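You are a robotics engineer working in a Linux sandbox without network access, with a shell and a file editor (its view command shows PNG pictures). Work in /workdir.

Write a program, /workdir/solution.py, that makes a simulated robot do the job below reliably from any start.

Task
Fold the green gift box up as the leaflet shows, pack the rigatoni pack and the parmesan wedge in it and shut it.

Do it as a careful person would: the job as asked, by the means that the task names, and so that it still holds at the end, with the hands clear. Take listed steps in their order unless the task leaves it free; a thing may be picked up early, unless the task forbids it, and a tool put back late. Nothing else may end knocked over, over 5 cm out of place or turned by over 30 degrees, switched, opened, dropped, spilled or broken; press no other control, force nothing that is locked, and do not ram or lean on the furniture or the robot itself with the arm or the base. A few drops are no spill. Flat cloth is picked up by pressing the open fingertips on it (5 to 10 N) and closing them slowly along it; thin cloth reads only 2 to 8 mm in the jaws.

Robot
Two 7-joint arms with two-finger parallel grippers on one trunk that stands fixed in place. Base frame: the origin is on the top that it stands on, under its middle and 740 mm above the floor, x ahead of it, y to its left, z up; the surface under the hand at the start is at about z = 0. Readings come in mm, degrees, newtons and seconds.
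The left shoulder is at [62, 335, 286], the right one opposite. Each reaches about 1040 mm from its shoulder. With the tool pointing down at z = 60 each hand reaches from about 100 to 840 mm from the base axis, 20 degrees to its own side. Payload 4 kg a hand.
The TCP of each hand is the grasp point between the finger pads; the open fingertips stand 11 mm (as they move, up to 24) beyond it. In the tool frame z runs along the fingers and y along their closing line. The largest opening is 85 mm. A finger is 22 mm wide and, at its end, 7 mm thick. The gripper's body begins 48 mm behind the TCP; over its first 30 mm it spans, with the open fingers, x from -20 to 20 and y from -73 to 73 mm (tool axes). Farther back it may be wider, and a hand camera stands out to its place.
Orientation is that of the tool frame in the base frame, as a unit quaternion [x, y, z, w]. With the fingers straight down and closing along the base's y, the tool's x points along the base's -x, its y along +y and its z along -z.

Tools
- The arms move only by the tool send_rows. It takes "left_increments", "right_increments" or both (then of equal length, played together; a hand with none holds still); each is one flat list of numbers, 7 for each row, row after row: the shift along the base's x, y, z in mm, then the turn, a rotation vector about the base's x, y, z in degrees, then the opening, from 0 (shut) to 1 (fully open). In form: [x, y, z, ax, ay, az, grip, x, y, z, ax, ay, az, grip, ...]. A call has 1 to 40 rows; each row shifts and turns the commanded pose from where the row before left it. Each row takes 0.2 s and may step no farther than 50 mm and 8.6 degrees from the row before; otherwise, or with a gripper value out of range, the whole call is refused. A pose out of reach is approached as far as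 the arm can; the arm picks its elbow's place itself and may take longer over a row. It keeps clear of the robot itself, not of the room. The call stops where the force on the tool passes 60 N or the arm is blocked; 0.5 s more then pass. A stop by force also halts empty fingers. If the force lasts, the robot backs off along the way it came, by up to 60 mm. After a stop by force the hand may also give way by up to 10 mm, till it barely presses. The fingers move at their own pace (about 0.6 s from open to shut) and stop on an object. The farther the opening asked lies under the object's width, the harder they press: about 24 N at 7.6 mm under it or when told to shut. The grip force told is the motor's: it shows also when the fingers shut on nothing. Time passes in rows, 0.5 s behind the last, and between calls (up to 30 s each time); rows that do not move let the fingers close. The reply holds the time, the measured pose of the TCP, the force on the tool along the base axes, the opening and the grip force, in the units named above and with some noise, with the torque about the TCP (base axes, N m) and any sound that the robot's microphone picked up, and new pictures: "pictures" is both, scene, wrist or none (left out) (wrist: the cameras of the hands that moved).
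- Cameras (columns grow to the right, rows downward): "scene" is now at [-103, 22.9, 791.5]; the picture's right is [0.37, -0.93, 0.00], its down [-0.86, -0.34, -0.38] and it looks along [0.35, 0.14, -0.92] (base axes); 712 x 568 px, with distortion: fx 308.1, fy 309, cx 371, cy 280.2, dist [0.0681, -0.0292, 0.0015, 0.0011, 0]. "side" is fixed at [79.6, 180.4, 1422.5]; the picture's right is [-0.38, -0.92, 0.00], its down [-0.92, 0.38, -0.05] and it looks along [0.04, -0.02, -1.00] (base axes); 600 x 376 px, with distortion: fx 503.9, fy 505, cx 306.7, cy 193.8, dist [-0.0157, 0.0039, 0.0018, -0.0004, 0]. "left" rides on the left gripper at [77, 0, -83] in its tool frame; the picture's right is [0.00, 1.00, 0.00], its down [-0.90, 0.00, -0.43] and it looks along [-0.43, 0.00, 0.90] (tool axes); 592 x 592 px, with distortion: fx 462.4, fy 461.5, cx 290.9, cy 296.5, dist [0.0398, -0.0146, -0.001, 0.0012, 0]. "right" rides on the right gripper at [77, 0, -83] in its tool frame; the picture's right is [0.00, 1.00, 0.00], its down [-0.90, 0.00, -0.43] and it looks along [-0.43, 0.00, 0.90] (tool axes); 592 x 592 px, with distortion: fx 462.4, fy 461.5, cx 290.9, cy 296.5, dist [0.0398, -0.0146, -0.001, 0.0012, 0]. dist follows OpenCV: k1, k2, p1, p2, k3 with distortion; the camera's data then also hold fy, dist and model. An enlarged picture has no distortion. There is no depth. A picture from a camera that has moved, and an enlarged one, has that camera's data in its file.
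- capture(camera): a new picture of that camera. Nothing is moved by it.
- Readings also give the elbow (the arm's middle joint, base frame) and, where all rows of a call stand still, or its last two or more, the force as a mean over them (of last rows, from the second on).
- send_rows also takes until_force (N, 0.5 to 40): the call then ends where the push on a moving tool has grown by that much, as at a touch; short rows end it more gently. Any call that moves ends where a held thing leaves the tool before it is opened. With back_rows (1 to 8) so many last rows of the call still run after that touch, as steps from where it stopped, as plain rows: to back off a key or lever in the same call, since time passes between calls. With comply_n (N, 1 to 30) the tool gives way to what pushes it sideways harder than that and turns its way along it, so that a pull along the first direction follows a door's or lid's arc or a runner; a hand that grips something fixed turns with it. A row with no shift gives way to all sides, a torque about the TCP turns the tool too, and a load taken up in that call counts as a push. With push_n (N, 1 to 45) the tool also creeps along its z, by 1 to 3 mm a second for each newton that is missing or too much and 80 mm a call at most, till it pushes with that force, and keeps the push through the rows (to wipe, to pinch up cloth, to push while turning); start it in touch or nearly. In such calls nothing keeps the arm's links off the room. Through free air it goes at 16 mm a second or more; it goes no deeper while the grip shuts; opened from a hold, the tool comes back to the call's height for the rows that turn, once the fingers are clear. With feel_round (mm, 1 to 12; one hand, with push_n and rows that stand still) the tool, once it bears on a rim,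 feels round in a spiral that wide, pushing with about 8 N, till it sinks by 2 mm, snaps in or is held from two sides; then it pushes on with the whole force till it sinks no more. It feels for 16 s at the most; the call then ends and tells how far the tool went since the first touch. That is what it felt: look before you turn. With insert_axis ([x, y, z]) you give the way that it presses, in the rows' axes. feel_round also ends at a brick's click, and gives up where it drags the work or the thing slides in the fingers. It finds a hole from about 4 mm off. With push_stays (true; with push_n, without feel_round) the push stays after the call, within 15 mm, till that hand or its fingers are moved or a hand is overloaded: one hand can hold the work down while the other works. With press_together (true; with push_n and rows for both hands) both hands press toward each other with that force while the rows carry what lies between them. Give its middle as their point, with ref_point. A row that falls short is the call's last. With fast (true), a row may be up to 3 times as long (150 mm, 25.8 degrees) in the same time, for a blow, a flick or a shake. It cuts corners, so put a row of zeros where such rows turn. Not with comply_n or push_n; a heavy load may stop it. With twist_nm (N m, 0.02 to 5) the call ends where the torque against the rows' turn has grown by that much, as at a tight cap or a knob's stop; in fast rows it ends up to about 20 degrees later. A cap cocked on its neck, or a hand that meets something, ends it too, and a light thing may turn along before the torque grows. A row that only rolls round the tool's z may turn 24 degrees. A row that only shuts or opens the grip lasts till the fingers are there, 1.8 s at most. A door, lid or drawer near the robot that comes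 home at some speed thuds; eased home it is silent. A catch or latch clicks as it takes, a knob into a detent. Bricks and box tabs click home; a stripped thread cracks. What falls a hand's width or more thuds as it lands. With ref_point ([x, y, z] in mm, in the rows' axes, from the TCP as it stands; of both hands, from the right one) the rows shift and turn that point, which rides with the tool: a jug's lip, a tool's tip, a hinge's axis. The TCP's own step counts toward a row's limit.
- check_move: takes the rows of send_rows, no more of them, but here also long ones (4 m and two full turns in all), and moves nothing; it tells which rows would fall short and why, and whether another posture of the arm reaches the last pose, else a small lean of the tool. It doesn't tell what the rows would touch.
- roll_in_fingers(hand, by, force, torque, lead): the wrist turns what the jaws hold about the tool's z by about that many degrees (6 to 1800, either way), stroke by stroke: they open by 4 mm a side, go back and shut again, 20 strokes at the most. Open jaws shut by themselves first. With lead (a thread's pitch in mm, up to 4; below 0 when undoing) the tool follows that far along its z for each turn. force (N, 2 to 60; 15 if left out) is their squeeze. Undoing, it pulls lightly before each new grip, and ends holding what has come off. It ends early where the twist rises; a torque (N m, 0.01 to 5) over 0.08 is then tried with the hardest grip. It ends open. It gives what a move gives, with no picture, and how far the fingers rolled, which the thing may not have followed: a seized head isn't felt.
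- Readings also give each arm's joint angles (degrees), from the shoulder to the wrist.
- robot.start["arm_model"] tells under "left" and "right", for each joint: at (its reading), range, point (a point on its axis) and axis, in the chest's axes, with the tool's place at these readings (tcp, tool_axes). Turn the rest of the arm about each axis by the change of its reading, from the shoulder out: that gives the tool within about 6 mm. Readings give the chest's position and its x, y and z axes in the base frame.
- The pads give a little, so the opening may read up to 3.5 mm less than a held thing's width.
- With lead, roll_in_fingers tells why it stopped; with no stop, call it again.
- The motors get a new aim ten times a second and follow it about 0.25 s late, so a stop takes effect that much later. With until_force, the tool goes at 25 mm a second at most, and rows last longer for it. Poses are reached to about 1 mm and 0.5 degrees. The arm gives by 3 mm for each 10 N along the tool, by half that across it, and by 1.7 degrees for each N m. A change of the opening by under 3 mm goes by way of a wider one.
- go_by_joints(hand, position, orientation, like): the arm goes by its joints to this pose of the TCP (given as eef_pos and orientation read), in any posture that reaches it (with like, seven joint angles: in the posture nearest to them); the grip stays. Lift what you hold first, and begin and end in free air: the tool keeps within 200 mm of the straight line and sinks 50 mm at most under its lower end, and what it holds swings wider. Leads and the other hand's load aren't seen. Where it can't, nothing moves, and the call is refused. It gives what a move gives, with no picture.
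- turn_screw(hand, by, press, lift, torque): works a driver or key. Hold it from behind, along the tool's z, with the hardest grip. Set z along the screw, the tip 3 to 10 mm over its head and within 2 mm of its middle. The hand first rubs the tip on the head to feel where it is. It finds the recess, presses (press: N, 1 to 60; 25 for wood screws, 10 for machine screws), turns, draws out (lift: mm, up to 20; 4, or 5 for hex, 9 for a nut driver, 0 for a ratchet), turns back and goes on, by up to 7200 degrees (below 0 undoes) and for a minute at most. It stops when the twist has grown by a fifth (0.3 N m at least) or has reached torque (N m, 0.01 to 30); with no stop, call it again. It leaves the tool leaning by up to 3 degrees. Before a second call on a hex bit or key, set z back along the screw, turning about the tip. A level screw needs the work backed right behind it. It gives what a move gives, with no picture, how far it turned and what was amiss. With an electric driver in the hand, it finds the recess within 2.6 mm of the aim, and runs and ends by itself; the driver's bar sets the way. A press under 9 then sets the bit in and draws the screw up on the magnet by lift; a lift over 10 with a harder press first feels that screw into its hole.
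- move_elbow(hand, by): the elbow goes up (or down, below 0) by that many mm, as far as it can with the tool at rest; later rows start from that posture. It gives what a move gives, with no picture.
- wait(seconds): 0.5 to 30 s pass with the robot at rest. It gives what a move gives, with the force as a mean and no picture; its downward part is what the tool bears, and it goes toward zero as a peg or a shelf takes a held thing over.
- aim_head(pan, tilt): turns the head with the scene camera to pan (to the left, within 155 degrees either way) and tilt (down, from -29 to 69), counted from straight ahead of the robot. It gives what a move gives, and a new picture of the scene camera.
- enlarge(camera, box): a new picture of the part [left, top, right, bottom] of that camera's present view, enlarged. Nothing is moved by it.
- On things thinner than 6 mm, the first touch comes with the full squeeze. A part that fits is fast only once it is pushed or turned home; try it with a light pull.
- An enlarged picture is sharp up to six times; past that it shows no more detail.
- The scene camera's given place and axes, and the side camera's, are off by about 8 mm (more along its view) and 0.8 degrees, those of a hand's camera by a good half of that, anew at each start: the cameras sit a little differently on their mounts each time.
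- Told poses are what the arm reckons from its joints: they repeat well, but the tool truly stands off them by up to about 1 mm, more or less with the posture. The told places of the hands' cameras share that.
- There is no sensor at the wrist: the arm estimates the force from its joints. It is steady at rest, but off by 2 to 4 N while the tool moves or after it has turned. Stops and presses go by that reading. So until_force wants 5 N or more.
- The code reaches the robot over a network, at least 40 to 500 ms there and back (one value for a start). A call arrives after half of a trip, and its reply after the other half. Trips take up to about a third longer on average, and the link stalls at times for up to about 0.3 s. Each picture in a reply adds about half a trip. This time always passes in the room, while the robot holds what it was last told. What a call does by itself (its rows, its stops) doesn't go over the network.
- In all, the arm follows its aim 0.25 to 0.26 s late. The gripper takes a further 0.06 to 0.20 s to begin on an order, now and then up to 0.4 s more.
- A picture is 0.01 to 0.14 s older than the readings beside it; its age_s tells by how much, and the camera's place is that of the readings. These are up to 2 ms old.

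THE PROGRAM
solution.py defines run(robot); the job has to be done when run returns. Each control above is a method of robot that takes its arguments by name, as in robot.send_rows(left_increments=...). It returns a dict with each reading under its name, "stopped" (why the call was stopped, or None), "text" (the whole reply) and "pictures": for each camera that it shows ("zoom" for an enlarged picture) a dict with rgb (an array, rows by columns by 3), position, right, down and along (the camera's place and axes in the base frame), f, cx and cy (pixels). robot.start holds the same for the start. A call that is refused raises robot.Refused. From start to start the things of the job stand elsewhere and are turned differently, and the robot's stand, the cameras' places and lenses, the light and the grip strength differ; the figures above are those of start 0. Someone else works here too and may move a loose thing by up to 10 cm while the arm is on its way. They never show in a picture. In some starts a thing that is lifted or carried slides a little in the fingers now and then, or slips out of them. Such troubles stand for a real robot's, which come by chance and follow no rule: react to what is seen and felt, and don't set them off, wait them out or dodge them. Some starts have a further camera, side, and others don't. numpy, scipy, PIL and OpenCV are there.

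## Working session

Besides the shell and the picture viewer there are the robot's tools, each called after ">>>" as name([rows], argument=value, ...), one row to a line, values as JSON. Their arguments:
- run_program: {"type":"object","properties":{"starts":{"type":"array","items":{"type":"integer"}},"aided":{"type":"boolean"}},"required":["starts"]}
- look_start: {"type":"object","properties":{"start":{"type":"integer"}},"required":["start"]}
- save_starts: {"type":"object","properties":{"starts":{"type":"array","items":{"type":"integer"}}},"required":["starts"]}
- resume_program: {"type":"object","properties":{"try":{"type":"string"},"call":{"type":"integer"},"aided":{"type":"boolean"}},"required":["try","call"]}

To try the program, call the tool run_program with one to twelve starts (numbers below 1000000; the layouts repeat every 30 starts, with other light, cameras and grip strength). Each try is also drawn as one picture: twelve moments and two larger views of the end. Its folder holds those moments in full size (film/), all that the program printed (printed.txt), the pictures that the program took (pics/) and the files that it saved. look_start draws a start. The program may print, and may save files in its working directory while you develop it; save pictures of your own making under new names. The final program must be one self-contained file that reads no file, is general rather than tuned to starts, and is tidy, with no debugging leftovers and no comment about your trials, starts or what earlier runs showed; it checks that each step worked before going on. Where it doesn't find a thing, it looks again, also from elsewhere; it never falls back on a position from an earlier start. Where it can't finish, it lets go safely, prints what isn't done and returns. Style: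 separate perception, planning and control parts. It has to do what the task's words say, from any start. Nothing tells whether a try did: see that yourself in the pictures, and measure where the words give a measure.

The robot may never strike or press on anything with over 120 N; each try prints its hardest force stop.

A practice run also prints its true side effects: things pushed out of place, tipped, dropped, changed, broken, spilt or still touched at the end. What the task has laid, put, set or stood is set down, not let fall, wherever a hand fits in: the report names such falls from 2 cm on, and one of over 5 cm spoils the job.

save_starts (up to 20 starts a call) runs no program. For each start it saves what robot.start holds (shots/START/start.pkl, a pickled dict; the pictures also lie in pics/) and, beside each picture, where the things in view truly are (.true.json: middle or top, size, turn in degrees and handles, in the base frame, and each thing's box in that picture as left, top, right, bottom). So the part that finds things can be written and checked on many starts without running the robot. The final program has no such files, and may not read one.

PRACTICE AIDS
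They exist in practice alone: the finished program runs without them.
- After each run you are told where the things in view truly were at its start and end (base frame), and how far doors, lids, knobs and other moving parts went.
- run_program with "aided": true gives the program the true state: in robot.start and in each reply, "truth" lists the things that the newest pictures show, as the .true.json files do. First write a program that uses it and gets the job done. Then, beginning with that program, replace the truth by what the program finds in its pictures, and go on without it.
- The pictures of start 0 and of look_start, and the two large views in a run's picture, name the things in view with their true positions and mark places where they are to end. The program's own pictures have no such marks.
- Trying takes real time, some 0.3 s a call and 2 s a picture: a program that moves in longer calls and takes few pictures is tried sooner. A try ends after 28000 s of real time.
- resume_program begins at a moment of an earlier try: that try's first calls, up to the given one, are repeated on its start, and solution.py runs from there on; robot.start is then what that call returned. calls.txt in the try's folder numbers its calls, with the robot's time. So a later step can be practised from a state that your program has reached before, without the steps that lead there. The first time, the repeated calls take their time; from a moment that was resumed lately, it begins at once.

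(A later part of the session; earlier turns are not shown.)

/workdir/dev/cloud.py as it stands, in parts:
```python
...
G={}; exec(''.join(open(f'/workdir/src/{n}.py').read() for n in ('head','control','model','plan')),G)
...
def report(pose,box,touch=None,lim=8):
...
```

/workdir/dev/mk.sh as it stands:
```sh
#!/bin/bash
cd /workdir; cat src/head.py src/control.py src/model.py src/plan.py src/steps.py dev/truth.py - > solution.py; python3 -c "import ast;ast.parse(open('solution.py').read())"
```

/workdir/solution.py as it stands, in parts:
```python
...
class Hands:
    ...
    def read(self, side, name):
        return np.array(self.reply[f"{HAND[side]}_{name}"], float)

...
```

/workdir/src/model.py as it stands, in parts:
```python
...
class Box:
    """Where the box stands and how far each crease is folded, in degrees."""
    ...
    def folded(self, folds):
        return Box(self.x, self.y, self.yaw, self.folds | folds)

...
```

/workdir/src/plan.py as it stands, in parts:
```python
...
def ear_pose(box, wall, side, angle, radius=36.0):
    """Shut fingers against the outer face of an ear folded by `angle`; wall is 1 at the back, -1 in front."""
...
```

>>> resume_program(try="029_start4", call=74, aided=true)

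```text
start 4: the program crashed; ended at 313 s after 42 calls; force stops 0; side effects: gift box is still touched; gift box right side is still touched; picture: runs/043_start4/film.png
truly, at the start (base frame, mm): green gift box middle [136.0, -31.0, 2.0], turned -90.0 degrees; rigatoni pack middle [317.0, 268.0, 10.0], turned -164.0 degrees; green gift box inside top [140.0, -31.0, 3.0], turned -90.0 degrees; parmesan wedge middle [370.0, -218.0, 9.0], turned 100.0 degrees; leaflet middle [521.0, 35.0, 133.0], turned -88.0 degrees; green gift box left lid wing middle [306.0, 70.0, 2.0], turned to 0.0 degrees (shut 90.0, open 0.0); green gift box tuck flap middle [386.0, -30.0, 2.0], turned to -0.0 degrees (shut 90.0, open 0.0); green gift box left back ear middle [220.0, 78.0, 2.0], turned to 0.0 degrees (shut 90.0, open 0.0); green gift box right lid wing middle [306.0, -131.0, 2.0], turned to 0.0 degrees (shut 90.0, open 0.0); green gift box lid middle [306.0, -30.0, 2.0], turned to -0.0 degrees (shut 90.0, open 0.0); green gift box back wall middle [222.0, -31.0, 2.0], turned to -0.0 degrees (shut 90.0, open 0.0); green gift box left inner wall middle [136.0, 158.0, 2.0], turned to 0.0 degrees (shut 90.0, open 0.0); green gift box left wall top middle [136.0, 124.0, 2.0], turned to 0.0 degrees (shut 90.0, open 0.0); green gift box right back ear middle [221.0, -139.0, 2.0], turned to 0.0 degrees (shut 90.0, open 0.0); green gift box left outer wall middle [136.0, 89.0, 2.0], turned to -0.0 degrees (shut 90.0, open 0.0)
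truly, at the end (base frame, mm): green gift box middle [319.0, -78.0, 2.0], turned -96.0 degrees; rigatoni pack middle [347.0, 345.0, 10.0], turned -180.0 degrees; parmesan wedge middle [345.0, -346.0, 9.0], turned 180.0 degrees; green gift box left front ear middle [284.0, 34.0, 32.0], turned to 17.5 degrees (shut 90.0, open 0.0); green gift box right outer wall middle [306.0, -197.0, 2.0], turned to -0.0 degrees (shut 90.0, open 0.0); green gift box right front ear middle [258.0, -180.0, 32.0], turned to 12.1 degrees (shut 90.0, open 0.0); green gift box left outer wall middle [333.0, 41.0, 2.0], turned to 0.1 degrees (shut 90.0, open 0.0); green gift box left wall top middle [336.0, 76.0, 2.0], turned to 1.2 degrees (shut 90.0, open 0.0); green gift box right back ear middle [373.0, -192.0, 30.0], turned to -19.1 degrees (shut 90.0, open 0.0); green gift box right wall top middle [302.0, -232.0, 2.0], turned to 0.8 degrees (shut 90.0, open 0.0); green gift box front wall middle [265.0, -72.0, 33.0], turned to 88.2 degrees (shut 90.0, open 0.0); green gift box back wall middle [378.0, -85.0, 33.0], turned to 81.4 degrees (shut 90.0, open 0.0); green gift box left inner wall middle [340.0, 110.0, 3.0], turned to -0.0 degrees (shut 90.0, open 0.0); green gift box right inner wall middle [298.0, -266.0, 2.0], turned to 0.7 degrees (shut 90.0, open 0.0); green gift box left back ear middle [397.0, 21.0, 30.0], turned to -19.1 degrees (shut 90.0, open 0.0); green gift box right lid wing middle [397.0, -188.0, 110.0], turned to 0.5 degrees (shut 90.0, open 0.0)
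truly, parts that move: green gift box left lid wing turns from 90 (shut) to 0 (open) degrees: 0 at the start, 0 to 0.5 on the way, 0.5 at the end; green gift box tuck flap turns from 90 (shut) to 0 (open) degrees: -0 at the start, -0 to 4.2 on the way, 4.2 at the end; green gift box left back ear turns from 90 (shut) to 0 (open) degrees: 0 at the start, -19.2 to 0 on the way, -19.1 at the end; green gift box right lid wing turns from 90 (shut) to 0 (open) degrees: 0 at the start, 0 to 0.6 on the way, 0.5 at the end; green gift box lid turns from 90 (shut) to 0 (open) degrees: -0 at the start, -21.1 to -0 on the way, -21.1 at the end; green gift box back wall turns from 90 (shut) to 0 (open) degrees: -0 at the start, -0 to 83.9 on the way, 81.4 at the end; green gift box left inner wall turns from 90 (shut) to 0 (open) degrees: 0 at the start, 0 to 0 on the way, -0 at the end; green gift box left wall top turns from 90 (shut) to 0 (open) degrees: 0 at the start, 0 to 1.4 on the way, 1.2 at the end
hold t=229 |l e=[ 0.3 -0.7 11.7] F=[-4  1 32] w=85.5 q=[ 35  35   0 132   0  13 147] | 311.1,60.1,-2.7,t0 F88 B84 L-21 T4 lEf-13 lEb-19 rEf-13 rEb-19
48 t=233 |r e=[-2.6 -1.8  0.2] F=[-6 -1  0] w=0.0 | 313.0,60.0,-2.2,t0 F98 B84 L-21 T4 lEf-13 lEb-19 rEf27 rEb-19 rO-2
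152 t=236 |r e=[ -8.1 -34.8  13.4] F=[  2 -42  36] w=0.0 | 328.0,69.9,4.1,t2 F106 B84 L-21 T4 lEf-13 lEb-19 lO2 rEf27 rEb-19 rO-6 rS6
ear free t=248 |r e=[-0.  -0.2  0.4] F=[ 0  0 -1] w=0.0 | 332.4,72.0,6.3,t0 F88 B84 L-21 T4 lEf-13 lEb-19 rEf12 rEb-19 rS1
48 t=253 |r e=[ 0.4 -0.5  0.1] F=[ 0 -2 -2] w=0.0 | 332.4,71.9,6.2,t0 F88 B84 L-21 T4 lEf-13 lEb-19 rEf12 rEb-19 rS1 rI1
152 t=256 |r e=[ 0.  -0.5 -0.2] F=[ 0  2 -1] w=0.0 | 332.3,71.6,6.1,t0 F88 B84 L-21 T4 lEf-13 lEb-19 rEf12 rEb-19 rS1 rI1
ear free t=268 |r e=[-0.7 -0.9 -0.6] F=[ 0  0 -2] w=0.0 | 332.0,71.3,6.0,t0 F88 B84 L-21 T4 lEf-13 lEb-19 rEf12 rEb-19 rS1 rI1
shifted t=295 | 299.1,-54.9,0.4,t0 F88 B84 L-21 T4 lEf-13 lEb-19 rEf12 rEb-19 rS1 rI1
hold t=305 |r e=[ 0.4  0.5 11.7] F=[-6  0 32] w=85.5 q=[ 36  35  -3 133   9  12 133] | 299.2,-54.7,0.3,t0 F88 B82 L-21 T4 lEf-13 lEb-19 rEf12 rEb-19 rS1 rI1
48 t=310 |l e=[-3.9  2.9  0. ] F=[-9  1  1] w=0.0 | 300.9,-54.6,-0.4,t0 F99 B82 L-21 T4 lEf24 lEb-19 lO-2 lS1 rEf12 rEb-19 rS1 rI1
Traceback (most recent call last):
  File "solution.py", line 662, in run
    fold_ears(h, box, LEFT, True); box = look(box); show(h, 'ears', [])
    ~~~~~~~~~^^^^^^^^^^^^^^^^^^^^
  File "solution.py", line 508, in fold_ears
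    hands.move({side: [ear_pose(box, wall, side, a) for a in leg]}, step=12)
    ~~~~~~~~~~^^^^^^^^^^^^^^^^^^^^^^^^^^^^^^^^^^^^^^^^^^^^^^^^^^^^^^^^^^^^^^
  File "solution.py", line 133, in move
    raise Trouble(stop)
<run_path>.Trouble: stopped in row 11 (left hand): the arm was blocked; the commanded pose is now the measured one
```

```bash
cd /workdir; cat runs/033_start4/printed.txt | cut -c1-260; grep -n "EAR_POSTURES\b" -A4 runs/033_start4/solution.py | head -40; sed -n '/^def ear_pose/,/^def [a-z_]*(/p' runs/033_start4/solution.py; sed -n '/^def fold_ears/,/^def [a-z_]*(/p' runs/033_start4/solution.py; sed -n '/^def run/,$p' runs/033_start4/solution.py
```

```text
setup t=218 |l e=[1.1 0.2 0.4] F=[ 0 -2  0] w=0.0 |r e=[-0.6  0.7 -0.1] F=[1 0 1] w=0.0 | 311.0,60.1,-2.7,t0 F88 L-21 T4 lEf-13 lEb-19 rEf-13
hold t=221 |l e=[ 1.  -0.1 11.7] F=[-4  1 31] w=85.5 q=[ 21  37 -19 131  43  17 104] | 311.0,60.1,-2.7,t0 F88 B84 L-21 T4 lEf-13 lEb-19 rEf-13 rEb-19
start t=224 |r e=[-0.6  1.1  0.3] F=[ 0  1 -1] w=0.0 q=[ 93  32  21 138  45   6  57] | 311.1,60.1,-2.7,t0 F88 B84 L-21 T4 lEf-13 lEb-19 rEf-13 rEb-19
48 t=226 |r e=[-1.2  0.2  0.5] F=[-3 -1  0] w=0.0 | 311.1,60.1,-2.7,t0 F93 B84 L-21 T4 lEf-13 lEb-19 rEf37 rEb-19
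96 t=228 |r e=[-0.5  0.2  1. ] F=[-1 -2 -1] w=0.0 | 313.1,60.3,-2.1,t0 F92 B84 L-21 T4 lEf-13 lEb-19 rEf97 rEb-19
144 t=230 |r e=[-1.   0.6  0.9] F=[ 2 -1  0] w=0.0 | 313.1,60.3,-2.1,t0 F85 B84 L-21 T4 lEf-13 lEb-19 rEf143 rEb-19
160 t=230 |r e=[-0.1  0.4  1. ] F=[ 2 -2  0] w=0.0 | 313.1,60.3,-2.1,t0 F81 B84 L-21 T4 lEf-13 lEb-19 rEf158 rEb-19
176 t=232 |r e=[0.  0.3 1. ] F=[ 3 -2 -2] w=0.0 | 313.1,60.3,-2.1,t0 F71 B84 L-21 T4 lEf-13 lEb-19 rEf172 rEb-19
ear free t=238 |r e=[0.  0.9 0.9] F=[ 1  0 -1] w=0.0 | 313.1,60.3,-2.1,t0 F71 B84 L-21 T4 lEf-13 lEb-19 rEf99 rEb-19
start t=241 |r e=[ 0.3 -0.1 -0.1] F=[0 0 0] w=0.0 q=[-31  71 -56 119  23  10 131] | 313.1,60.3,-2.1,t0 F71 B73 L-21 T4 lEf-13 lEb-19 rEf99 rEb-19
48 t=243 |r e=[-0.4  0.4  0.3] F=[ 1 -1 -2] w=0.0 | 313.1,60.3,-2.1,t0 F71 B81 L-21 T4 lEf-13 lEb-19 rEf99 rEb24 rW1
96 t=245 |r e=[-0.5 -0.2  0.6] F=[ 2 -3 -1] w=0.0 | 313.1,60.3,-2.1,t0 F71 B84 L-21 T4 lEf-13 lEb-19 rEf99 rEb94
144 t=247 |r e=[-0.2  0.7  0.9] F=[-2  1  1] w=0.0 | 313.1,60.3,-2.1,t0 F71 B75 L-21 T4 lEf-13 lEb-19 rEf99 rEb152
160 t=248 |r e=[-0.6  0.6  1.3] F=[-2  2  0] w=0.0 | 313.1,60.3,-2.1,t0 F71 B73 L-21 T4 lEf-13 lEb-19 rEf99 rEb167
176 t=248 |r e=[-5.3 -2.5  1.9] F=[-10  -3   4] w=0.0 | 314.8,60.1,-1.6,t0 F71 B71 L-24 T4 lEf-13 lEb-18 rEf99 rEb172
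ear free t=255 |r e=[-0.  -0.7  1.5] F=[ 0  0 -1] w=0.0 | 314.9,60.1,-1.5,t0 F71 B72 L-24 T4 lEf-13 lEb-18 rEf99 rEb99
done t=259 |l e=[0.4 0.1 0.9] F=[-1  0 -2] w=0.0 |r e=[-0.3 -0.   0.5] F=[ 0  0 -1] w=0.0 | 314.9,60.1,-1.5,t0 F71 B72 L-24 T4 lEf-13 lEb-18 rEf99 rEb99
298:EAR_POSTURES = {-1: np.array([(-32, 18, -16, 4, -180), (10, 20, -15, 3, -180), (55, 27, -8, 8, -180), (90, 30, 0, 10, -180),
299-                              (120, 25, 9, 9, -180), (150, 16, 17, 5, -180), (180, 14, 17, 4, -180)], float),
300-                1: np.array([(-44, 17, 6, 48, -155), (30, 17, 4, 42, -155), (60, 22, 0, 28, -165), (90, 28, -4, 14, -175),
301-                             (120, 25, -10, 9, -180), (150, 16, -15, 4, -180), (180, 14, -15, 4, -180)], float)}
302-
--
306:    z, lean_u, lean_v, facing = (np.interp(angle, EAR_POSTURES[wall][:, 0], column) for column in EAR_POSTURES[wall].T[1:])
307-    along, outward = np.array([-wall * sind(angle), cosd(angle)]), np.array([wall * cosd(angle), sind(angle)])
308-    hinge = np.array([wall * (HALF_DEPTH + z * cosd(box.folds["back" if wall > 0 else "front"])), EAR_HINGE])
309-    u, v = hinge + radius * along + (CARD / 2 + np.abs(outward) @ [HALF_PAD, 10.0]) * outward
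310-    return box.pose(u, side * v, z, lean_u, side * lean_v, side * facing)
--
478:        start = ear_pose(box, wall, side, EAR_POSTURES[wall][0, 0])
479-        outside = shifted(start, y=side * 30.0 * (wall > 0))
480-        hands.move({side: [at_height(outside, 90.0), outside, start]})
481-        show(hands, 'start', [side], q=True)  # dev
482-        for leg in ((-16, 0, 16, 32, 48), (64, 80, 96), (112, 128, 144), (160,), (176,)):
def ear_pose(box, wall, side, angle, radius=36.0):
    """Shut fingers against the outer face of an ear folded by `angle`; wall is 1 at the back, -1 in front."""
    z, lean_u, lean_v, facing = (np.interp(angle, EAR_POSTURES[wall][:, 0], column) for column in EAR_POSTURES[wall].T[1:])
    along, outward = np.array([-wall * sind(angle), cosd(angle)]), np.array([wall * cosd(angle), sind(angle)])
    hinge = np.array([wall * (HALF_DEPTH + z * cosd(box.folds["back" if wall > 0 else "front"])), EAR_HINGE])
    u, v = hinge + radius * along + (CARD / 2 + np.abs(outward) @ [HALF_PAD, 10.0]) * outward
    return box.pose(u, side * v, z, lean_u, side * lean_v, side * facing)


def straddle_pose(box, side, v, z, lean, gap, outer):
def fold_ears(hands, box, side):
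    """Creases both ears of one side almost flat against their walls, so that they stay across the box."""
    other = -side
    hold = box.pose(0.0, other * HALF_WIDTH, 0.0, facing=other * -180.0, gap=FULL_GAP)
    press_down(hands, other, hold, via=[at_height(hold, 100.0)], depth=9.0)
    show(hands, 'hold', [other], q=True)  # dev
    for wall in (-1, 1):
        start = ear_pose(box, wall, side, EAR_POSTURES[wall][0, 0])
        outside = shifted(start, y=side * 30.0 * (wall > 0))
        hands.move({side: [at_height(outside, 90.0), outside, start]})
        show(hands, 'start', [side], q=True)  # dev
        for leg in ((-16, 0, 16, 32, 48), (64, 80, 96), (112, 128, 144), (160,), (176,)):
            hands.move({side: [ear_pose(box, wall, side, a) for a in leg]}, step=12)
            show(hands, str(leg[-1]), [side])  # dev
        hands.wait(3)
        hands.move({side: [ear_pose(box, wall, side, a) for a in (150, 120, 90, 62)]}, step=15)
        hands.move({side: withdrawn(hands.aim[side], 85.0)})
        show(hands, 'ear free', [side])  # dev
    hands.move({other: at_height(hold, 100.0)})


def roll_side(hands, box, side):
def run(robot):
    h = Hands(robot)
    head(h)
    S = LEFT
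    folds = {'back': 86, 'lid': -21, 'tuck': 4, 'front': 88, 'left back ear': -19, 'right back ear': -19, 'left front ear': -13, 'right front ear': -13}
    expect(Box(min(300, FOOT - 85), S * 55, 0, folds), None)
    box = true_box(h.reply)
    h.move({S: hand_pose(250, 200, 215, facing=-180), -S: hand_pose(250, -200, 215, facing=180)}); show(h, 'setup')
    expect(box, ['floor', 'ear', 'outer'])
    fold_ears(h, box, -S)
    h.move({S: hand_pose(250, 200, 215, facing=-180), -S: hand_pose(250, -200, 215, facing=180)}); show(h, 'done'); snap(h)
```

View /workdir/runs/043_start4/film.png

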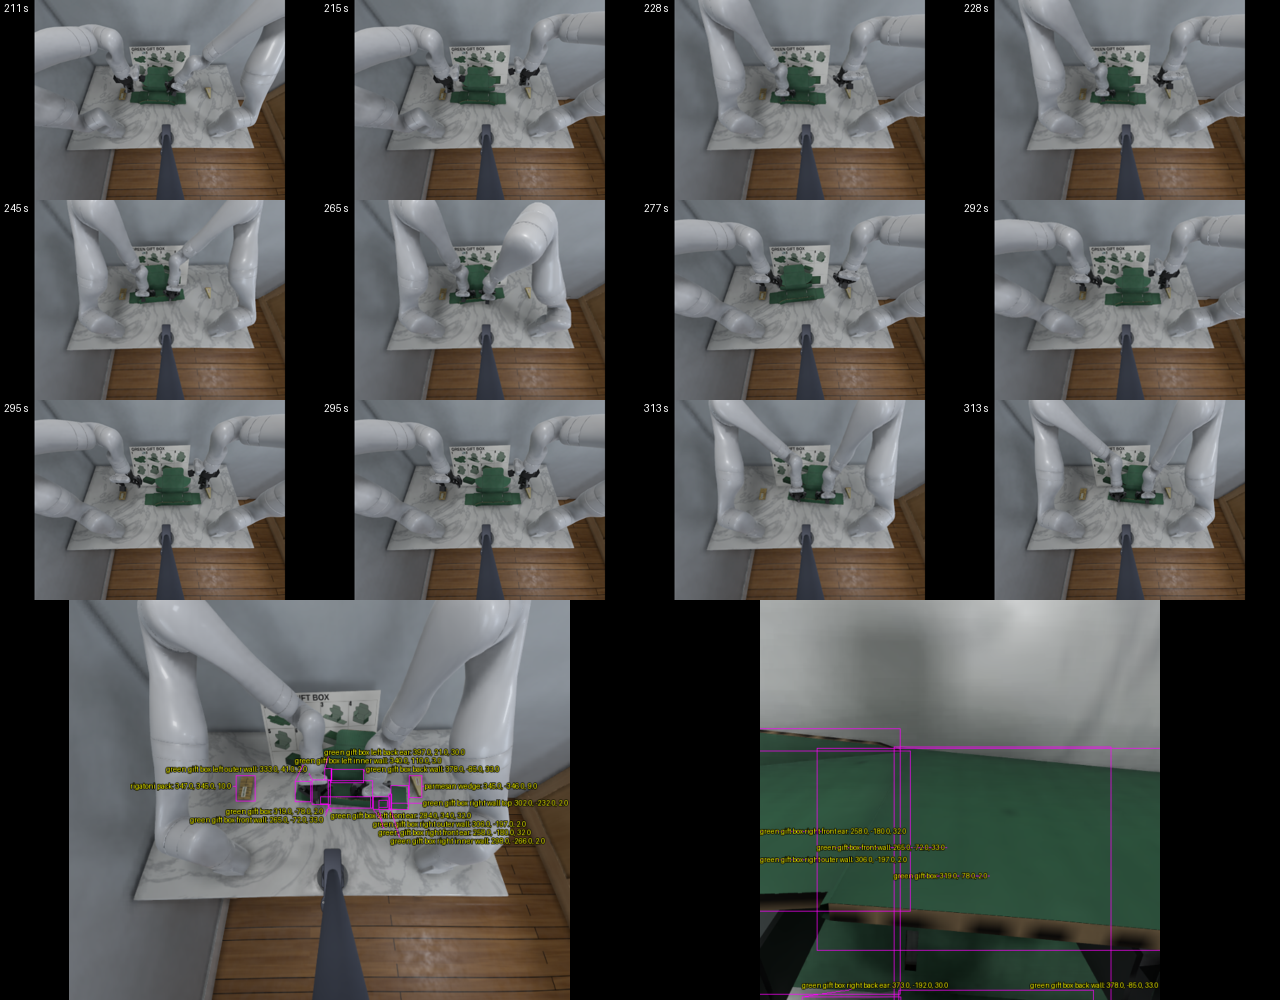

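```bash
cd /workdir; cat dev/cloud.py; cat dev/dry.py
```

```text
"""Point-cloud hand model for contact design."""
import numpy as np, cv2
G={}; exec(''.join(open(f'/workdir/src/{n}.py').read() for n in ('head','control','model','plan')),G)
globals().update({k:v for k,v in G.items() if not k.startswith('__')})
def prism(x,y0a,y0b,d0,y1a,y1b,d1,s=2.5):
    P=[]
    n=max(2,int(abs(d1-d0)/s)+1)
    for i,t in enumerate(np.linspace(0,1,n)):
        a,b,d=y0a+(y1a-y0a)*t,y0b+(y1b-y0b)*t,d0+(d1-d0)*t
        ys=np.linspace(a,b,max(2,int((b-a)/s)+1)); xs=np.linspace(-x,x,int(2*x/s)+1)
        P+=[(u,y,d) for u in xs for y in ys if i in (0,n-1) or abs(u)==x or y in (a,b)]
    return P
_C={}
def cloud(gap):
    """points (x,y,depth from tip)"""
    g=round(gap)
    if g not in _C:
        h=g/2; k=finger_reach(g)-23.7
        P=prism(11,h,h+6.5,0,h,h+6.5,7)+prism(11,h,h+14.5,7,h,h+14.5,37)+prism(13.5,h+3,h+16,37,h+8,h+33,51)+prism(13.5,h+8,h+33,51,35,61+h*.15,88+k)+prism(19.5,h+7,h+18,39,7,18,100+k)
        P+=prism(20,0,45,76+k,0,61,102+k,4)
        P=np.array(P); P=np.vstack([P,P*[1,-1,1]])
        R=[(r*np.cos(a),r*np.sin(a),d+k) for d,r in [(102,38),(110,40),(120,40),(135,40),(150,41),(170,43),(190,45),(215,45),(240,45)] for a in np.linspace(0,6.28,40)]
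        R+=[(x,y,d+k) for x in (62,77,92) for y in (-20,0,20) for d in (103,120,135)]+[(70,y,d+k) for y in (-45,0,45) for d in (180,205)]
        _C[g]=np.vstack([P,R])
    return _C[g]
def world(pose):
    C=cloud(pose[6]); return pose[:3]+(C*[1,1,-1])@tool_axes(pose).T, C
def inside(poly,L):
    d=np.full(len(L),1e9); ins=np.zeros(len(L),bool)
    for a,b in zip(poly,np.roll(poly,-1,0)):
        t=np.clip((L-a)@(b-a)/((b-a)@(b-a)),0,1); d=np.minimum(d,np.linalg.norm(L-a-t[:,None]*(b-a),axis=1))
        ins^=((a[1]>L[:,1])!=(b[1]>L[:,1]))&(L[:,0]<(b[0]-a[0])*(L[:,1]-a[1])/(b[1]-a[1]+1e-12)+a[0])
    return np.where(ins,0,d)
def dist(W,box,name):
    M=box.frames()[name]; L=(W-M[:3,3])@M[:3,:3]
    d=inside(OUTLINES[name],L[:,:2]); n=np.abs(L[:,2]-1.5)-1.5
    return np.where(d>0,np.hypot(d,np.maximum(n,0)),n),L
def report(pose,box,touch=None,lim=8):
    W,C=world(pose); o=''
    for n in OUTLINES:
        d,L=dist(W,box,n)
        if n==touch:
            m=(inside(OUTLINES[n],L[:,:2])==0)&(L[:,2]<16); 
            if m.any():
                i=np.flatnonzero(m)[L[m,2].argmax()]; o=f'pen {L[i,2]:.1f} at uv({L[i,0]:.0f},{L[i,1]:.0f}) depth {C[i,2]:.0f} link {d[C[:,2]>37.5].min():.0f};'+o
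        elif d.min()<lim: o+=f' {n} {d.min():.0f}@{C[d.argmin(),2]:.0f}'
    if W[:,2].min()<3: o+=f' table {W[:,2].min():.0f}'
    return o
def wrist(pose,side): return np.linalg.norm(pose[:3]-tool_axes(pose)[:,2]*333-shoulder(side))
"""Offline dry run: python3 dev/dry.py  (runs solution.py against a kinematic stand-in)"""
import sys, runpy, numpy as np
sys.path.insert(0, '/workdir/dev')
from kin import fk, ik, AM
from scipy.spatial.transform import Rotation as Rot
def reach(g): return np.sqrt(57.15**2-(g/2-5.3)**2)-33.2
def spheres(g):
    S=[]; r=reach(g); h=g/2
    for sy in (1,-1):
        for x in (-7.7,0,7.7):
            S+= [(x,sy*(h+3.3),r-3.3,3.3)]
        for x in (-4,4):
            for s in (14,23,32): S+=[(x,sy*(h+7.2),r-s,7.3)]
        a=np.array([h+20,r-47]); b=np.array([47+h*0.1,-62])
        for t in (0,.33,.66,1):
            p=a+(b-a)*t; S+=[(0,sy*p[0],p[1],14)]
        S+=[(0,sy*22,-68,20)]
    S+=[(0,0,-68,20),(0,0,-112,40),(0,0,-140,41),(0,0,-175,45),(0,0,-210,45),(0,0,-245,45),(0,0,-278,45)]
    S+=[(77,0,-92,16),(70,0,-112,16),(50,0,-125,14)]
    S+=[(52,y,-170,18) for y in (-28,0,28)]
    return np.array(S,float)
def body(hand,q,p,R,g):
    S=spheres(g); W=np.c_[S[:,:3]@R.T+p,S[:,3]]
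    _,_,P,Ax=fk(hand,q)
    arm=[(*(P[5]+Ax[5]*d),42) for d in (-25,25)]
    for a,b,r in ((P[3],P[5],44),(P[1],P[3],48)):
        arm+=[(*(a+(b-a)*t),r) for t in np.linspace(0,1,10)]
    return np.vstack([W,arm]),len(W)
def boxdist(P,lo,hi):
    d=np.maximum(lo-P,P-hi); return np.linalg.norm(np.maximum(d,0),axis=1)+np.minimum(d.max(1),0)
def post(S):
    r=np.hypot(S[:,0],S[:,1])
    foot=np.hypot(np.maximum(r-50,0),np.maximum(S[:,2]-95,0))
    return (np.minimum.reduce([r-25,foot,boxdist(S[:,:3],np.array([-30,-22,95]),np.array([52,22,135]))])-S[:,3]).min()
def leaflet(S,foot):
    d=S[:,[0,2]]-[foot,0]; w=np.array([np.sin(np.radians(27)),np.cos(np.radians(27))]); t=np.clip(d@w,0,297)
    return (np.linalg.norm(d-t[:,None]*w,axis=1)-S[:,3]).min()
def carddist(S,box,G,skip):
    import cv2
    out={}
    for n,M in box.frames().items():
        if any(k in n for k in skip): continue
        L=(S[:,:3]-M[:3,3])@M[:3,:3]; poly=G['OUTLINES'][n].astype(np.float32)
        d=np.array([max(0,-cv2.pointPolygonTest(poly,(float(a),float(b)),True)) for a,b in L[:,:2]])
        out[n]=(np.hypot(d,np.maximum(np.abs(L[:,2]-1.5)-1.5,0))-S[:,3]).min()
    return out
class Dry:
    class Refused(Exception): pass
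    def __init__(s,G,foot,quiet=False):
        s.G=G; s.foot=foot; s.p={}; s.R={}; s.g={}; s.q={}; s.t=0; s.n=0; s.log=[]; s.card=None
        for side,h in G['HAND'].items():
            pose=G['home_pose'](side); s.p[h]=G['tcp_of'](pose); s.R[h]=G['tool_axes'](pose); s.g[h]=85.
            s.q[h]=ik(h,[26.0, -1.0, 0.0, 124.0, 0.0, 57.0, -116.0],s.p[h],s.R[h],60)[0]
        s.start=s.reply(); s.reset()
    def reset(s): s.m=dict(hands=999,post=999,leaf=999,table=999); s.j={h:[0,0,0,0] for h in s.p}
    def report(s,tag):
        o=(' '.join(f'{k} {v:.0f}' for k,v in s.m.items() if v<25)+' '+' '.join(f'{h[0]}:J4 {j[0]:.0f} J6 {j[1]:.0f} J7 {j[2]:.0f}'+(f' MISS {j[3]:.0f}' if j[3]>1 else '') for h,j in s.j.items() if j[0]>138 or j[1]>105 or j[2]>150 or j[3]>1)); s.reset()
        if o.strip(): print(f'  [{tag}]',o)
    def reply(s):
        r=dict(time=s.t,stopped=None,text='',pictures={'scene':None})
        for h in s.p:
            r.update({h+'_eef_pos':s.p[h].tolist(),h+'_orientation':Rot.from_matrix(s.R[h]).as_quat().tolist(),h+'_contact_force':[0,0,0],h+'_grip_width':round(s.g[h],1),h+'_joint angles':s.q[h].tolist()})
        return r
    def check(s):
        B={h:body(h,s.q[h],s.p[h],s.R[h],s.g[h]) for h in s.p}
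        a,b=B['left'][0],B['right'][0]
        s.m['hands']=min(s.m['hands'],(np.linalg.norm(a[:,None,:3]-b[None,:,:3],axis=2)-a[:,None,3]-b[None,:,3]).min())
        for h,(S,n) in B.items():
            s.m['post']=min(s.m['post'],post(S)); s.m['leaf']=min(s.m['leaf'],leaflet(S,s.foot))
            if s.G['EXPECT'][1] is not None and h in s.moving:
                for k,d in carddist(S[:n],s.G['EXPECT'][0],s.G,s.G['EXPECT'][1]).items():
                    if d<8: k=h[0]+'>'+s.G['SHORT'].get(k,k); s.m[k]=min(s.m.get(k,99),d)
            big=S[S[:,3]>10]; s.m['table']=min(s.m['table'],(big[:,2]-big[:,3]).min()+15)
    def send_rows(s,**k):
        rows={h:np.reshape(k[h+'_increments'],(-1,7)) for h in s.p if h+'_increments' in k}
        s.moving=list(rows)
        for i in range(len(next(iter(rows.values())))):
            for h,r in rows.items():
                r=r[i]; assert np.linalg.norm(r[:3])<=50 and np.linalg.norm(r[3:6])<=8.6,r
                s.p[h]=s.p[h]+r[:3]; s.R[h]=Rot.from_rotvec(r[3:6],degrees=True).as_matrix()@s.R[h]; s.g[h]=r[6]*85
                s.q[h],e,ea,_=ik(h,s.q[h],s.p[h],s.R[h],12); q=s.q[h]
                s.j[h]=np.maximum(s.j[h],[abs(q[3]),abs(q[5]),abs(q[6]),e+ea*3])
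            s.check(); s.t+=.2
        s.t+=.6; return s.reply()
    def wait(s,seconds): s.t+=seconds; return s.reply()
    def move_elbow(s,hand,by):
        for _ in range(60):
            q=s.q[hand]; _,_,P,Ax=fk(hand,q); tp=s.p[hand]
            J=np.vstack([np.cross(Ax,tp-P).T/300,Ax.T]); n=np.linalg.svd(J)[2][-1]
            c=[ik(hand,q+d*n,tp,s.R[hand],5) for d in (-3,0,3)]
            s.q[hand]=max(c,key=lambda r:r[3][3][2]-100*r[1])[0]
        return s.reply()
    def capture(s,**k): return s.reply()
    def aim_head(s,**k): return s.reply()
    def go_by_joints(s,hand,position,orientation,like):
        s.p[hand]=np.array(position); s.R[hand]=Rot.from_quat(orientation).as_matrix(); s.q[hand]=ik(hand,like,s.p[hand],s.R[hand],60)[0]; return s.reply()
if __name__=='__main__':
    import re
    src=re.sub(r'if .*:  # dry','if True:',open('/workdir/solution.py').read()).replace('raise Trouble(','_ = Trouble(')
    G={}; exec(compile(src,'solution.py','exec'),G); G['ARGS']=[float(a) for a in sys.argv[2:]]
    foot=float(sys.argv[1]) if len(sys.argv)>1 else 424.5
    robot=Dry(G,foot); G['DRY']=robot; G['FOOT']=foot
    G['show']=lambda h,tag='',*a,**k: robot.report(tag); G['snap']=lambda *a,**k:None
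    G['true_box']=lambda reply: G['EXPECT'][0]
    G['run'](robot); print('time',round(robot.t))
```

```bash
cd /workdir; cat > /tmp/e.py <<'E'
import sys; sys.path.insert(0,'dev')
from cloud import *
import cloud
F={'back':84,'lid':-21,'tuck':4,'front':88,'left back ear':-19,'right back ear':-19,'left front ear':-13,'right front ear':-13}
b=Box(0,0,0,F)
G['EAR_POSTURES'][-1]=np.array([(-32,13,0,42,-180),(20,13,0,42,-180),(50,18,-2,32,-180),(72,26,-2,18,-180),(90,30,0,10,-180),(120,22,10,9,-180),(155,11,17,6,-180)],float)
for wall,n in((-1,'left front ear'),(1,'left back ear')):
  for a in (-40,-32,-16,0,16,32,48,64,80,96,112,128,140,152):
    p=ear_pose(b,wall,1,a); print(n,a,p[:3].round(),report(p,b.folded({n:max(a,-19),'left front ear':a if wall<0 else 95}),n))
E
python3 /tmp/e.py
```

```text
left front ear -40 [-90. 102.  13.] pen 15.5 at uv(-102,125) depth 42 link -1;
left front ear -32 [-87. 107.  13.] pen 14.9 at uv(-102,129) depth 42 link -1;
left front ear -16 [-79. 116.  13.] pen 11.8 at uv(-101,133) depth 39 link 2;
left front ear 0 [-67. 121.  13.] pen 1.2 at uv(-101,133) depth 34 link 4; left outer 5@7
left front ear 16 [-59. 124.  13.] pen -0.6 at uv(-80,118) depth 7 link 6; left outer 5@7
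left front ear 32 [-49. 124.  15.] pen -1.3 at uv(-82,121) depth 7 link 10; left outer 8@0
left front ear 48 [-39. 121.  18.] pen -1.2 at uv(-83,124) depth 7 link 14;
left front ear 64 [-29. 115.  23.] pen 0.5 at uv(-87,126) depth 7 link 14;
left front ear 80 [-22. 104.  28.] pen 2.3 at uv(-90,130) depth 7 link 8;
left front ear 96 [-18.  94.  28.] pen 3.0 at uv(-90,112) depth 7 link 6;
left front ear 112 [-16.  85.  24.] pen 2.3 at uv(-86,117) depth 7 link 4;
left front ear 128 [-17.  76.  19.] pen 1.2 at uv(-82,122) depth 7 link 4;
left front ear 140 [-19.  68.  16.] pen 0.2 at uv(-79,126) depth 7 link 4;
left front ear 152 [-24.  61.  12.] pen -1.0 at uv(-75,129) depth 7 link 5; floor 5@0
left back ear -40 [ 92. 102.  17.] pen 6.2 at uv(96,133) depth 39 link -0; left wing 6@93
left back ear -32 [ 89. 107.  17.] pen 1.6 at uv(81,134) depth 24 link 3; left wing 6@80
left back ear -16 [ 80. 116.  17.] pen 7.6 at uv(76,134) depth 17 link 6; left wing 7@75
left back ear 0 [ 68. 121.  17.] pen 5.0 at uv(70,134) depth 10 link 8;
left back ear 16 [ 60. 124.  17.] pen -1.6 at uv(68,125) depth 0 link 10;
left back ear 32 [ 51. 124.  17.] pen -3.9 at uv(76,119) depth 0 link 13; left outer 7@0
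left back ear 48 [ 40. 121.  20.] pen -2.4 at uv(86,119) depth 7 link 14; left wing 7@80
left back ear 64 [ 31. 115.  23.] pen 0.6 at uv(86,123) depth 7 link 13;
left back ear 80 [ 24. 104.  26.] pen 2.7 at uv(86,129) depth 7 link 11;
left back ear 96 [20. 94. 27.] pen 1.6 at uv(88,112) depth 7 link 5;
left back ear 112 [18. 85. 24.] pen 1.7 at uv(84,117) depth 7 link 5;
left back ear 128 [18. 76. 19.] pen 0.9 at uv(80,123) depth 7 link 5; left front ear 5@37
left back ear 140 [20. 68. 16.] pen -0.1 at uv(77,126) depth 7 link 4; left front ear -1@42
left back ear 152 [25. 61. 12.] pen -1.2 at uv(73,129) depth 7 link 5; floor 5@0 left front ear 1@47
```

```bash
cd /workdir; python3 - <<'E'
import re
s=open('src/plan.py').read()
a=s.index('EAR_POSTURES = {'); b=s.index('                1: np.array')
s=s[:a]+'''EAR_POSTURES = {-1: np.array([(-32, 12, -16, 0, -195), (10, 12, -17, 2, -200), (35, 17, -14, 6, -200), (60, 25, -8, 8, -190),
                              (90, 30, 0, 9, -180), (120, 22, 10, 9, -180), (155, 11, 17, 6, -180)], float),
'''+s[b:]
open('src/plan.py','w').write(s)
E
sed -i '/^G\[/d; s/for wall,n in .*/for wall,n in ((-1,"left front ear"),):/; s/.left front ear.:a if wall<0 else 95//' /tmp/e.py; python3 /tmp/e.py
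sed -n '/^def run/,$p' solution.py > /tmp/run1.py; dev/mk.sh < /tmp/run1.py; python3 dev/dry.py 354 | head -12
```

```text
left front ear -40 [-90. 102.  12.] pen -10.0 at uv(-109,120) depth 39 link 10;
left front ear -32 [-87. 107.  12.] pen -7.1 at uv(-76,123) depth 7 link 6;
left front ear -16 [-79. 116.  12.] pen 1.7 at uv(-76,128) depth 7 link 1;
left front ear 0 [-67. 121.  12.] pen 1.8 at uv(-75,131) depth 7 link 1;
left front ear 16 [-59. 124.  13.] pen -2.3 at uv(-69,127) depth 0 link 4;
left front ear 32 [-49. 124.  16.] pen -1.4 at uv(-112,106) depth 39 link 1;
left front ear 48 [-39. 121.  21.] pen 0.7 at uv(-83,115) depth 7 link 1;
left front ear 64 [-29. 115.  26.] pen 2.9 at uv(-87,122) depth 7 link 5;
left front ear 80 [-22. 104.  28.] pen 3.6 at uv(-89,128) depth 7 link 5;
left front ear 96 [-18.  94.  28.] pen 3.1 at uv(-90,112) depth 7 link 5;
left front ear 112 [-16.  85.  24.] pen 2.4 at uv(-86,117) depth 7 link 4;
left front ear 128 [-17.  76.  19.] pen 1.2 at uv(-82,122) depth 7 link 4;
left front ear 140 [-19.  68.  16.] pen 0.2 at uv(-79,126) depth 7 link 4;
left front ear 152 [-24.  61.  12.] pen -1.0 at uv(-75,129) depth 7 link 5; floor 5@0
left back ear -40 [ 92. 102.  17.] pen 6.2 at uv(96,133) depth 39 link -0; left wing 6@93
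left back ear -32 [ 89. 107.  17.] pen 1.6 at uv(81,134) depth 24 link 3; left wing 6@80
left back ear -16 [ 80. 116.  17.] pen 7.6 at uv(76,134) depth 17 link 6; left wing 7@75
left back ear 0 [ 68. 121.  17.] pen 5.0 at uv(70,134) depth 10 link 8;
left back ear 16 [ 60. 124.  17.] pen -1.6 at uv(68,125) depth 0 link 10;
left back ear 32 [ 51. 124.  17.] pen -3.9 at uv(76,119) depth 0 link 13; left outer 7@0
left back ear 48 [ 40. 121.  20.] pen -2.4 at uv(86,119) depth 7 link 14; left wing 7@80
left back ear 64 [ 31. 115.  23.] pen 0.6 at uv(86,123) depth 7 link 13;
left back ear 80 [ 24. 104.  26.] pen 2.7 at uv(86,129) depth 7 link 11;
left back ear 96 [20. 94. 27.] pen 1.6 at uv(88,112) depth 7 link 5;
left back ear 112 [18. 85. 24.] pen 1.7 at uv(84,117) depth 7 link 5;
left back ear 128 [18. 76. 19.] pen 0.9 at uv(80,123) depth 7 link 5;
left back ear 140 [20. 68. 16.] pen -0.1 at uv(77,126) depth 7 link 4;
left back ear 152 [25. 61. 12.] pen -1.2 at uv(73,129) depth 7 link 5; floor 5@0
  [hold]  l:J4 140 J6 57 J7 148
  [48] post 19 r:J4 145 J6 51 J7 144
  [152]  r:J4 142 J6 37 J7 94
  [ear free]  r:J4 141 J6 34 J7 92
  [48] leaf 5 r>rW -1 r:J4 144 J6 20 J7 119
  [152]  r:J4 143 J6 14 J7 116
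  [ear free]  r:J4 142 J6 11 J7 118
  [shifted]  l:J4 139 J6 57 J7 152 r:J4 145 J6 61 J7 137
  [hold]  l:J4 125 J6 57 J7 152 r:J4 140 J6 60 J7 148
  [48] post 19 l:J4 145 J6 51 J7 144
  [152]  l:J4 142 J6 37 J7 94
  [ear free]  l:J4 141 J6 34 J7 92
```

```bash
cd /workdir; python3 - <<'E'
import re
s=open('src/plan.py').read()
s=s.replace("(-32, 12, -16, 0, -195), (10, 12, -17, 2, -200), (35, 17, -14, 6, -200), (60, 25, -8, 8, -190)","(-32, 12, -19, 0, -190), (10, 12, -21, 0, -195), (35, 17, -19, 3, -195), (60, 25, -11, 6, -190)")
open('src/plan.py','w').write(s)
E
python3 /tmp/e.py | head -8; dev/mk.sh < /tmp/run1.py; python3 dev/dry.py 354 | head -4
```

```text
left front ear -40 [-90. 102.  12.] pen -12.5 at uv(-77,121) depth 7 link 13;
left front ear -32 [-87. 107.  12.] pen -8.2 at uv(-76,125) depth 7 link 9;
left front ear -16 [-79. 116.  12.] pen 0.5 at uv(-76,129) depth 7 link 4;
left front ear 0 [-67. 121.  12.] pen 0.6 at uv(-69,125) depth 0 link 4;
left front ear 16 [-59. 124.  13.] pen -2.7 at uv(-69,115) depth 0 link 6;
left front ear 32 [-49. 124.  16.] pen -2.2 at uv(-111,105) depth 39 link 2;
left front ear 48 [-39. 121.  21.] pen 0.8 at uv(-83,115) depth 7 link 1;
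left front ear 64 [-29. 115.  26.] pen 3.0 at uv(-87,121) depth 7 link 4;
  [hold]  l:J4 140 J6 57 J7 148
  [48] post 5 r>F 6 r:J4 143 J6 51 J7 142
  [152] r>F 6 r:J4 142 J6 37 J7 96
  [ear free] r>F 8 r:J4 141 J6 33 J7 94
```

>>> resume_program(try="029_start4", call=74, aided=true)

```text
start 4: the program ran to its end; ended at 528 s after 124 calls; force stops 0; side effects: none; picture: runs/044_start4/film.png
truly, at the start (base frame, mm): green gift box middle [136.0, -31.0, 2.0], turned -90.0 degrees; rigatoni pack middle [317.0, 268.0, 10.0], turned -164.0 degrees; green gift box inside top [140.0, -31.0, 3.0], turned -90.0 degrees; parmesan wedge middle [370.0, -218.0, 9.0], turned 100.0 degrees; leaflet middle [521.0, 35.0, 133.0], turned -88.0 degrees; green gift box left lid wing middle [306.0, 70.0, 2.0], turned to 0.0 degrees (shut 90.0, open 0.0); green gift box tuck flap middle [386.0, -30.0, 2.0], turned to -0.0 degrees (shut 90.0, open 0.0); green gift box left back ear middle [220.0, 78.0, 2.0], turned to 0.0 degrees (shut 90.0, open 0.0); green gift box right lid wing middle [306.0, -131.0, 2.0], turned to 0.0 degrees (shut 90.0, open 0.0); green gift box lid middle [306.0, -30.0, 2.0], turned to -0.0 degrees (shut 90.0, open 0.0); green gift box back wall middle [222.0, -31.0, 2.0], turned to -0.0 degrees (shut 90.0, open 0.0); green gift box left inner wall middle [136.0, 158.0, 2.0], turned to 0.0 degrees (shut 90.0, open 0.0); green gift box left wall top middle [136.0, 124.0, 2.0], turned to 0.0 degrees (shut 90.0, open 0.0); green gift box right back ear middle [221.0, -139.0, 2.0], turned to 0.0 degrees (shut 90.0, open 0.0); green gift box left outer wall middle [136.0, 89.0, 2.0], turned to -0.0 degrees (shut 90.0, open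 0.0)
truly, at the end (base frame, mm): green gift box middle [305.0, 60.0, 2.0], turned -91.0 degrees; rigatoni pack middle [347.0, 345.0, 10.0], turned -180.0 degrees; green gift box inside top [309.0, 60.0, 3.0], turned -91.0 degrees; parmesan wedge middle [345.0, -346.0, 9.0], turned 180.0 degrees; green gift box left lid wing middle [386.0, 159.0, 112.0], turned to 0.3 degrees (shut 90.0, open 0.0); green gift box left wall top middle [307.0, 146.0, 65.0], turned to 81.7 degrees (shut 90.0, open 0.0); green gift box tuck flap middle [417.0, 59.0, 185.0], turned to 4.2 degrees (shut 90.0, open 0.0); green gift box left outer wall middle [307.0, 149.0, 33.0], turned to 89.6 degrees (shut 90.0, open 0.0); green gift box left front ear middle [276.0, 146.0, 32.0], turned to 89.5 degrees (shut 90.0, open 0.0); green gift box left inner wall middle [307.0, 142.0, 35.0], turned to 97.6 degrees (shut 90.0, open 0.0); green gift box lid middle [385.0, 59.0, 112.0], turned to -22.0 degrees (shut 90.0, open 0.0); green gift box left back ear middle [338.0, 145.0, 33.0], turned to 89.5 degrees (shut 90.0, open 0.0); green gift box right lid wing middle [383.0, -41.0, 112.0], turned to 0.3 degrees (shut 90.0, open 0.0); green gift box right wall top middle [304.0, -25.0, 65.0], turned to 87.2 degrees (shut 90.0, open 0.0); green gift box front wall middle [251.0, 61.0, 33.0], turned to 89.2 degrees (shut 90.0, open 0.0); green gift box back wall middle [361.0, 60.0, 33.0], turned to 87.0 degrees (shut 90.0, open 0.0)
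truly, parts that move: green gift box left lid wing turns from 90 (shut) to 0 (open) degrees: 0 at the start, 0 to 0.5 on the way, 0.3 at the end; green gift box tuck flap turns from 90 (shut) to 0 (open) degrees: -0 at the start, -0 to 4.2 on the way, 4.2 at the end; green gift box left back ear turns from 90 (shut) to 0 (open) degrees: 0 at the start, -19.2 to 148.1 on the way, 89.5 at the end; green gift box right lid wing turns from 90 (shut) to 0 (open) degrees: 0 at the start, 0 to 0.6 on the way, 0.3 at the end; green gift box lid turns from 90 (shut) to 0 (open) degrees: -0 at the start, -22 to -0 on the way, -22 at the end; green gift box back wall turns from 90 (shut) to 0 (open) degrees: -0 at the start, -0 to 92.6 on the way, 87 at the end; green gift box left inner wall turns from 90 (shut) to 0 (open) degrees: 0 at the start, 0 to 136.8 on the way, 97.6 at the end; green gift box left wall top turns from 90 (shut) to 0 (open) degrees: 0 at the start, 0 to 84.6 on the way, 81.7 at the end
9,-55.9,0.0,t0 F88 B87 L-21 T4 lEf88 lEb91 rEf86 rEb86
hold t=390 |r e=[ 0.7 -0.1 13.5] F=[-3 -1 32] w=10.3 q=[  28   33  -11  135  -17    6 -110] | 299.9,-56.0,0.0,t0 F88 B87 L-21 T4 lEf88 lEb87 rEf86 rEb86
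inner table -0.0 felt 64.4 held True t=397 |l e=[-0.5  4.3  0.1] F=[0 5 1] w=9.9 | 299.7,-56.0,0.2,t0 F88 B87 L-21 T4 lEf88 lEb87 lS15 lI16 rEf86 rEb86
I free t=402 |l e=[-0.3  0.3  0.4] F=[-1 -3 -1] w=9.9 q=[ 31  21   0 135  -2  24  61] | 299.9,-55.9,0.0,t0 F88 B87 L-21 T4 lEf88 lEb87 lS2 lI26 rEf86 rEb86
over t=410 |l e=[0.6 0.5 0.4] F=[ 0 -1  2] w=46.0 | 300.0,-56.0,0.0,t0 F88 B87 L-21 T4 lEf89 lEb89 lO89 lS14 lI70 rEf86 rEb86
astride t=419 |l e=[-1.2  0.9  0.1] F=[-3  2  0] w=11.0 q=[ 45  52 -46 132  94  68  13] | 302.0,-54.9,1.9,t0 F88 B87 L-21 T4 lEf90 lEb90 lO90 lS53 lI124 rEf86 rEb86
press 7 t=421 |l e=[-0.1  0.9  7.8] F=[-2  6 17] w=13.3 | 302.0,-54.9,1.9,t0 F88 B87 L-21 T4 lEf90 lEb90 lO90 lS69 lI109 rEf86 rEb86
press 3 t=423 |l e=[ 0.2  0.5 10.1] F=[-5  6 27] w=9.9 | 301.7,-55.6,1.6,t0 F88 B87 L-21 T4 lEf90 lEb90 lO90 lS85 lI96 rEf86 rEb86 ['heard: click, click']
left t=437 | 301.8,-55.7,1.6,t0 F88 B87 L-22 T4 lEf90 lEb90 lO90 lS82 lI96 rEf86 rEb86
shifted t=456 | 300.0,60.0,0.0,t0 F89 B87 L-22 T4 lEf90 lEb90 lO90 lS82 lI98 rEf86 rEb86
hold t=480 |l e=[ 0.3 -0.4 13.3] F=[-5  2 32] w=10.3 q=[  27   34  -12  135  -13    6 -113] | 300.0,60.2,-0.0,t0 F89 B87 L-22 T4 lEf90 lEb90 lO90 lS82 lI98 rEf86 rEb86
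inner table 0.2 felt 64.1 held True t=487 |r e=[-0.5 -3.8  0.1] F=[ 2 -4 -2] w=9.5 | 300.0,60.3,-0.1,t0 F89 B87 L-22 T4 lEf90 lEb90 lO90 lS82 lI98 rEf86 rEb86 rS15 rI17
I free t=491 |r e=[ 0.  -0.8  0.1] F=[ 1  5 -4] w=9.5 q=[ 35  21   5 135  -7  24  66] | 299.9,60.4,-0.2,t0 F89 B87 L-22 T4 lEf90 lEb90 lO90 lS82 lI98 rEf86 rEb86 rS2 rI26
over t=500 |r e=[ 0.5 -0.6  0.4] F=[0 0 2] w=46.0 | 300.3,60.4,-0.4,t0 F89 B87 L-22 T4 lEf90 lEb90 lO90 lS82 lI98 rEf90 rEb90 rO90 rS14 rI68
astride t=510 |r e=[-3.9 -2.6  0.3] F=[-8 -6  4] w=10.6 q=[ 44  52 -48 131  94  69  15] | 304.7,57.2,-0.4,t0 F89 B87 L-22 T4 lEf90 lEb90 lO90 lS82 lI98 rEf90 rEb90 rO90 rS55 rI122
press 7 t=512 |r e=[-0.4 -2.8  9. ] F=[ -5 -10  23] w=10.3 | 304.7,57.3,-0.4,t0 F89 B87 L-22 T4 lEf90 lEb90 lO90 lS82 lI98 rEf90 rEb90 rO90 rS56 rI122
press 3 t=515 |r e=[-0.   0.1  9.2] F=[-2 -3 25] w=9.9 | 305.3,60.6,-0.9,t0 F89 B87 L-22 T4 lEf90 lEb90 lO90 lS82 lI98 rEf90 rEb90 rO90 rS91 rI89
right t=528 | 305.2,60.4,-1.0,t0 F89 B87 L-22 T4 lEf90 lEb90 lO90 lS82 lI98 rEf90 rEb90 rO90 rS87 rI89
```

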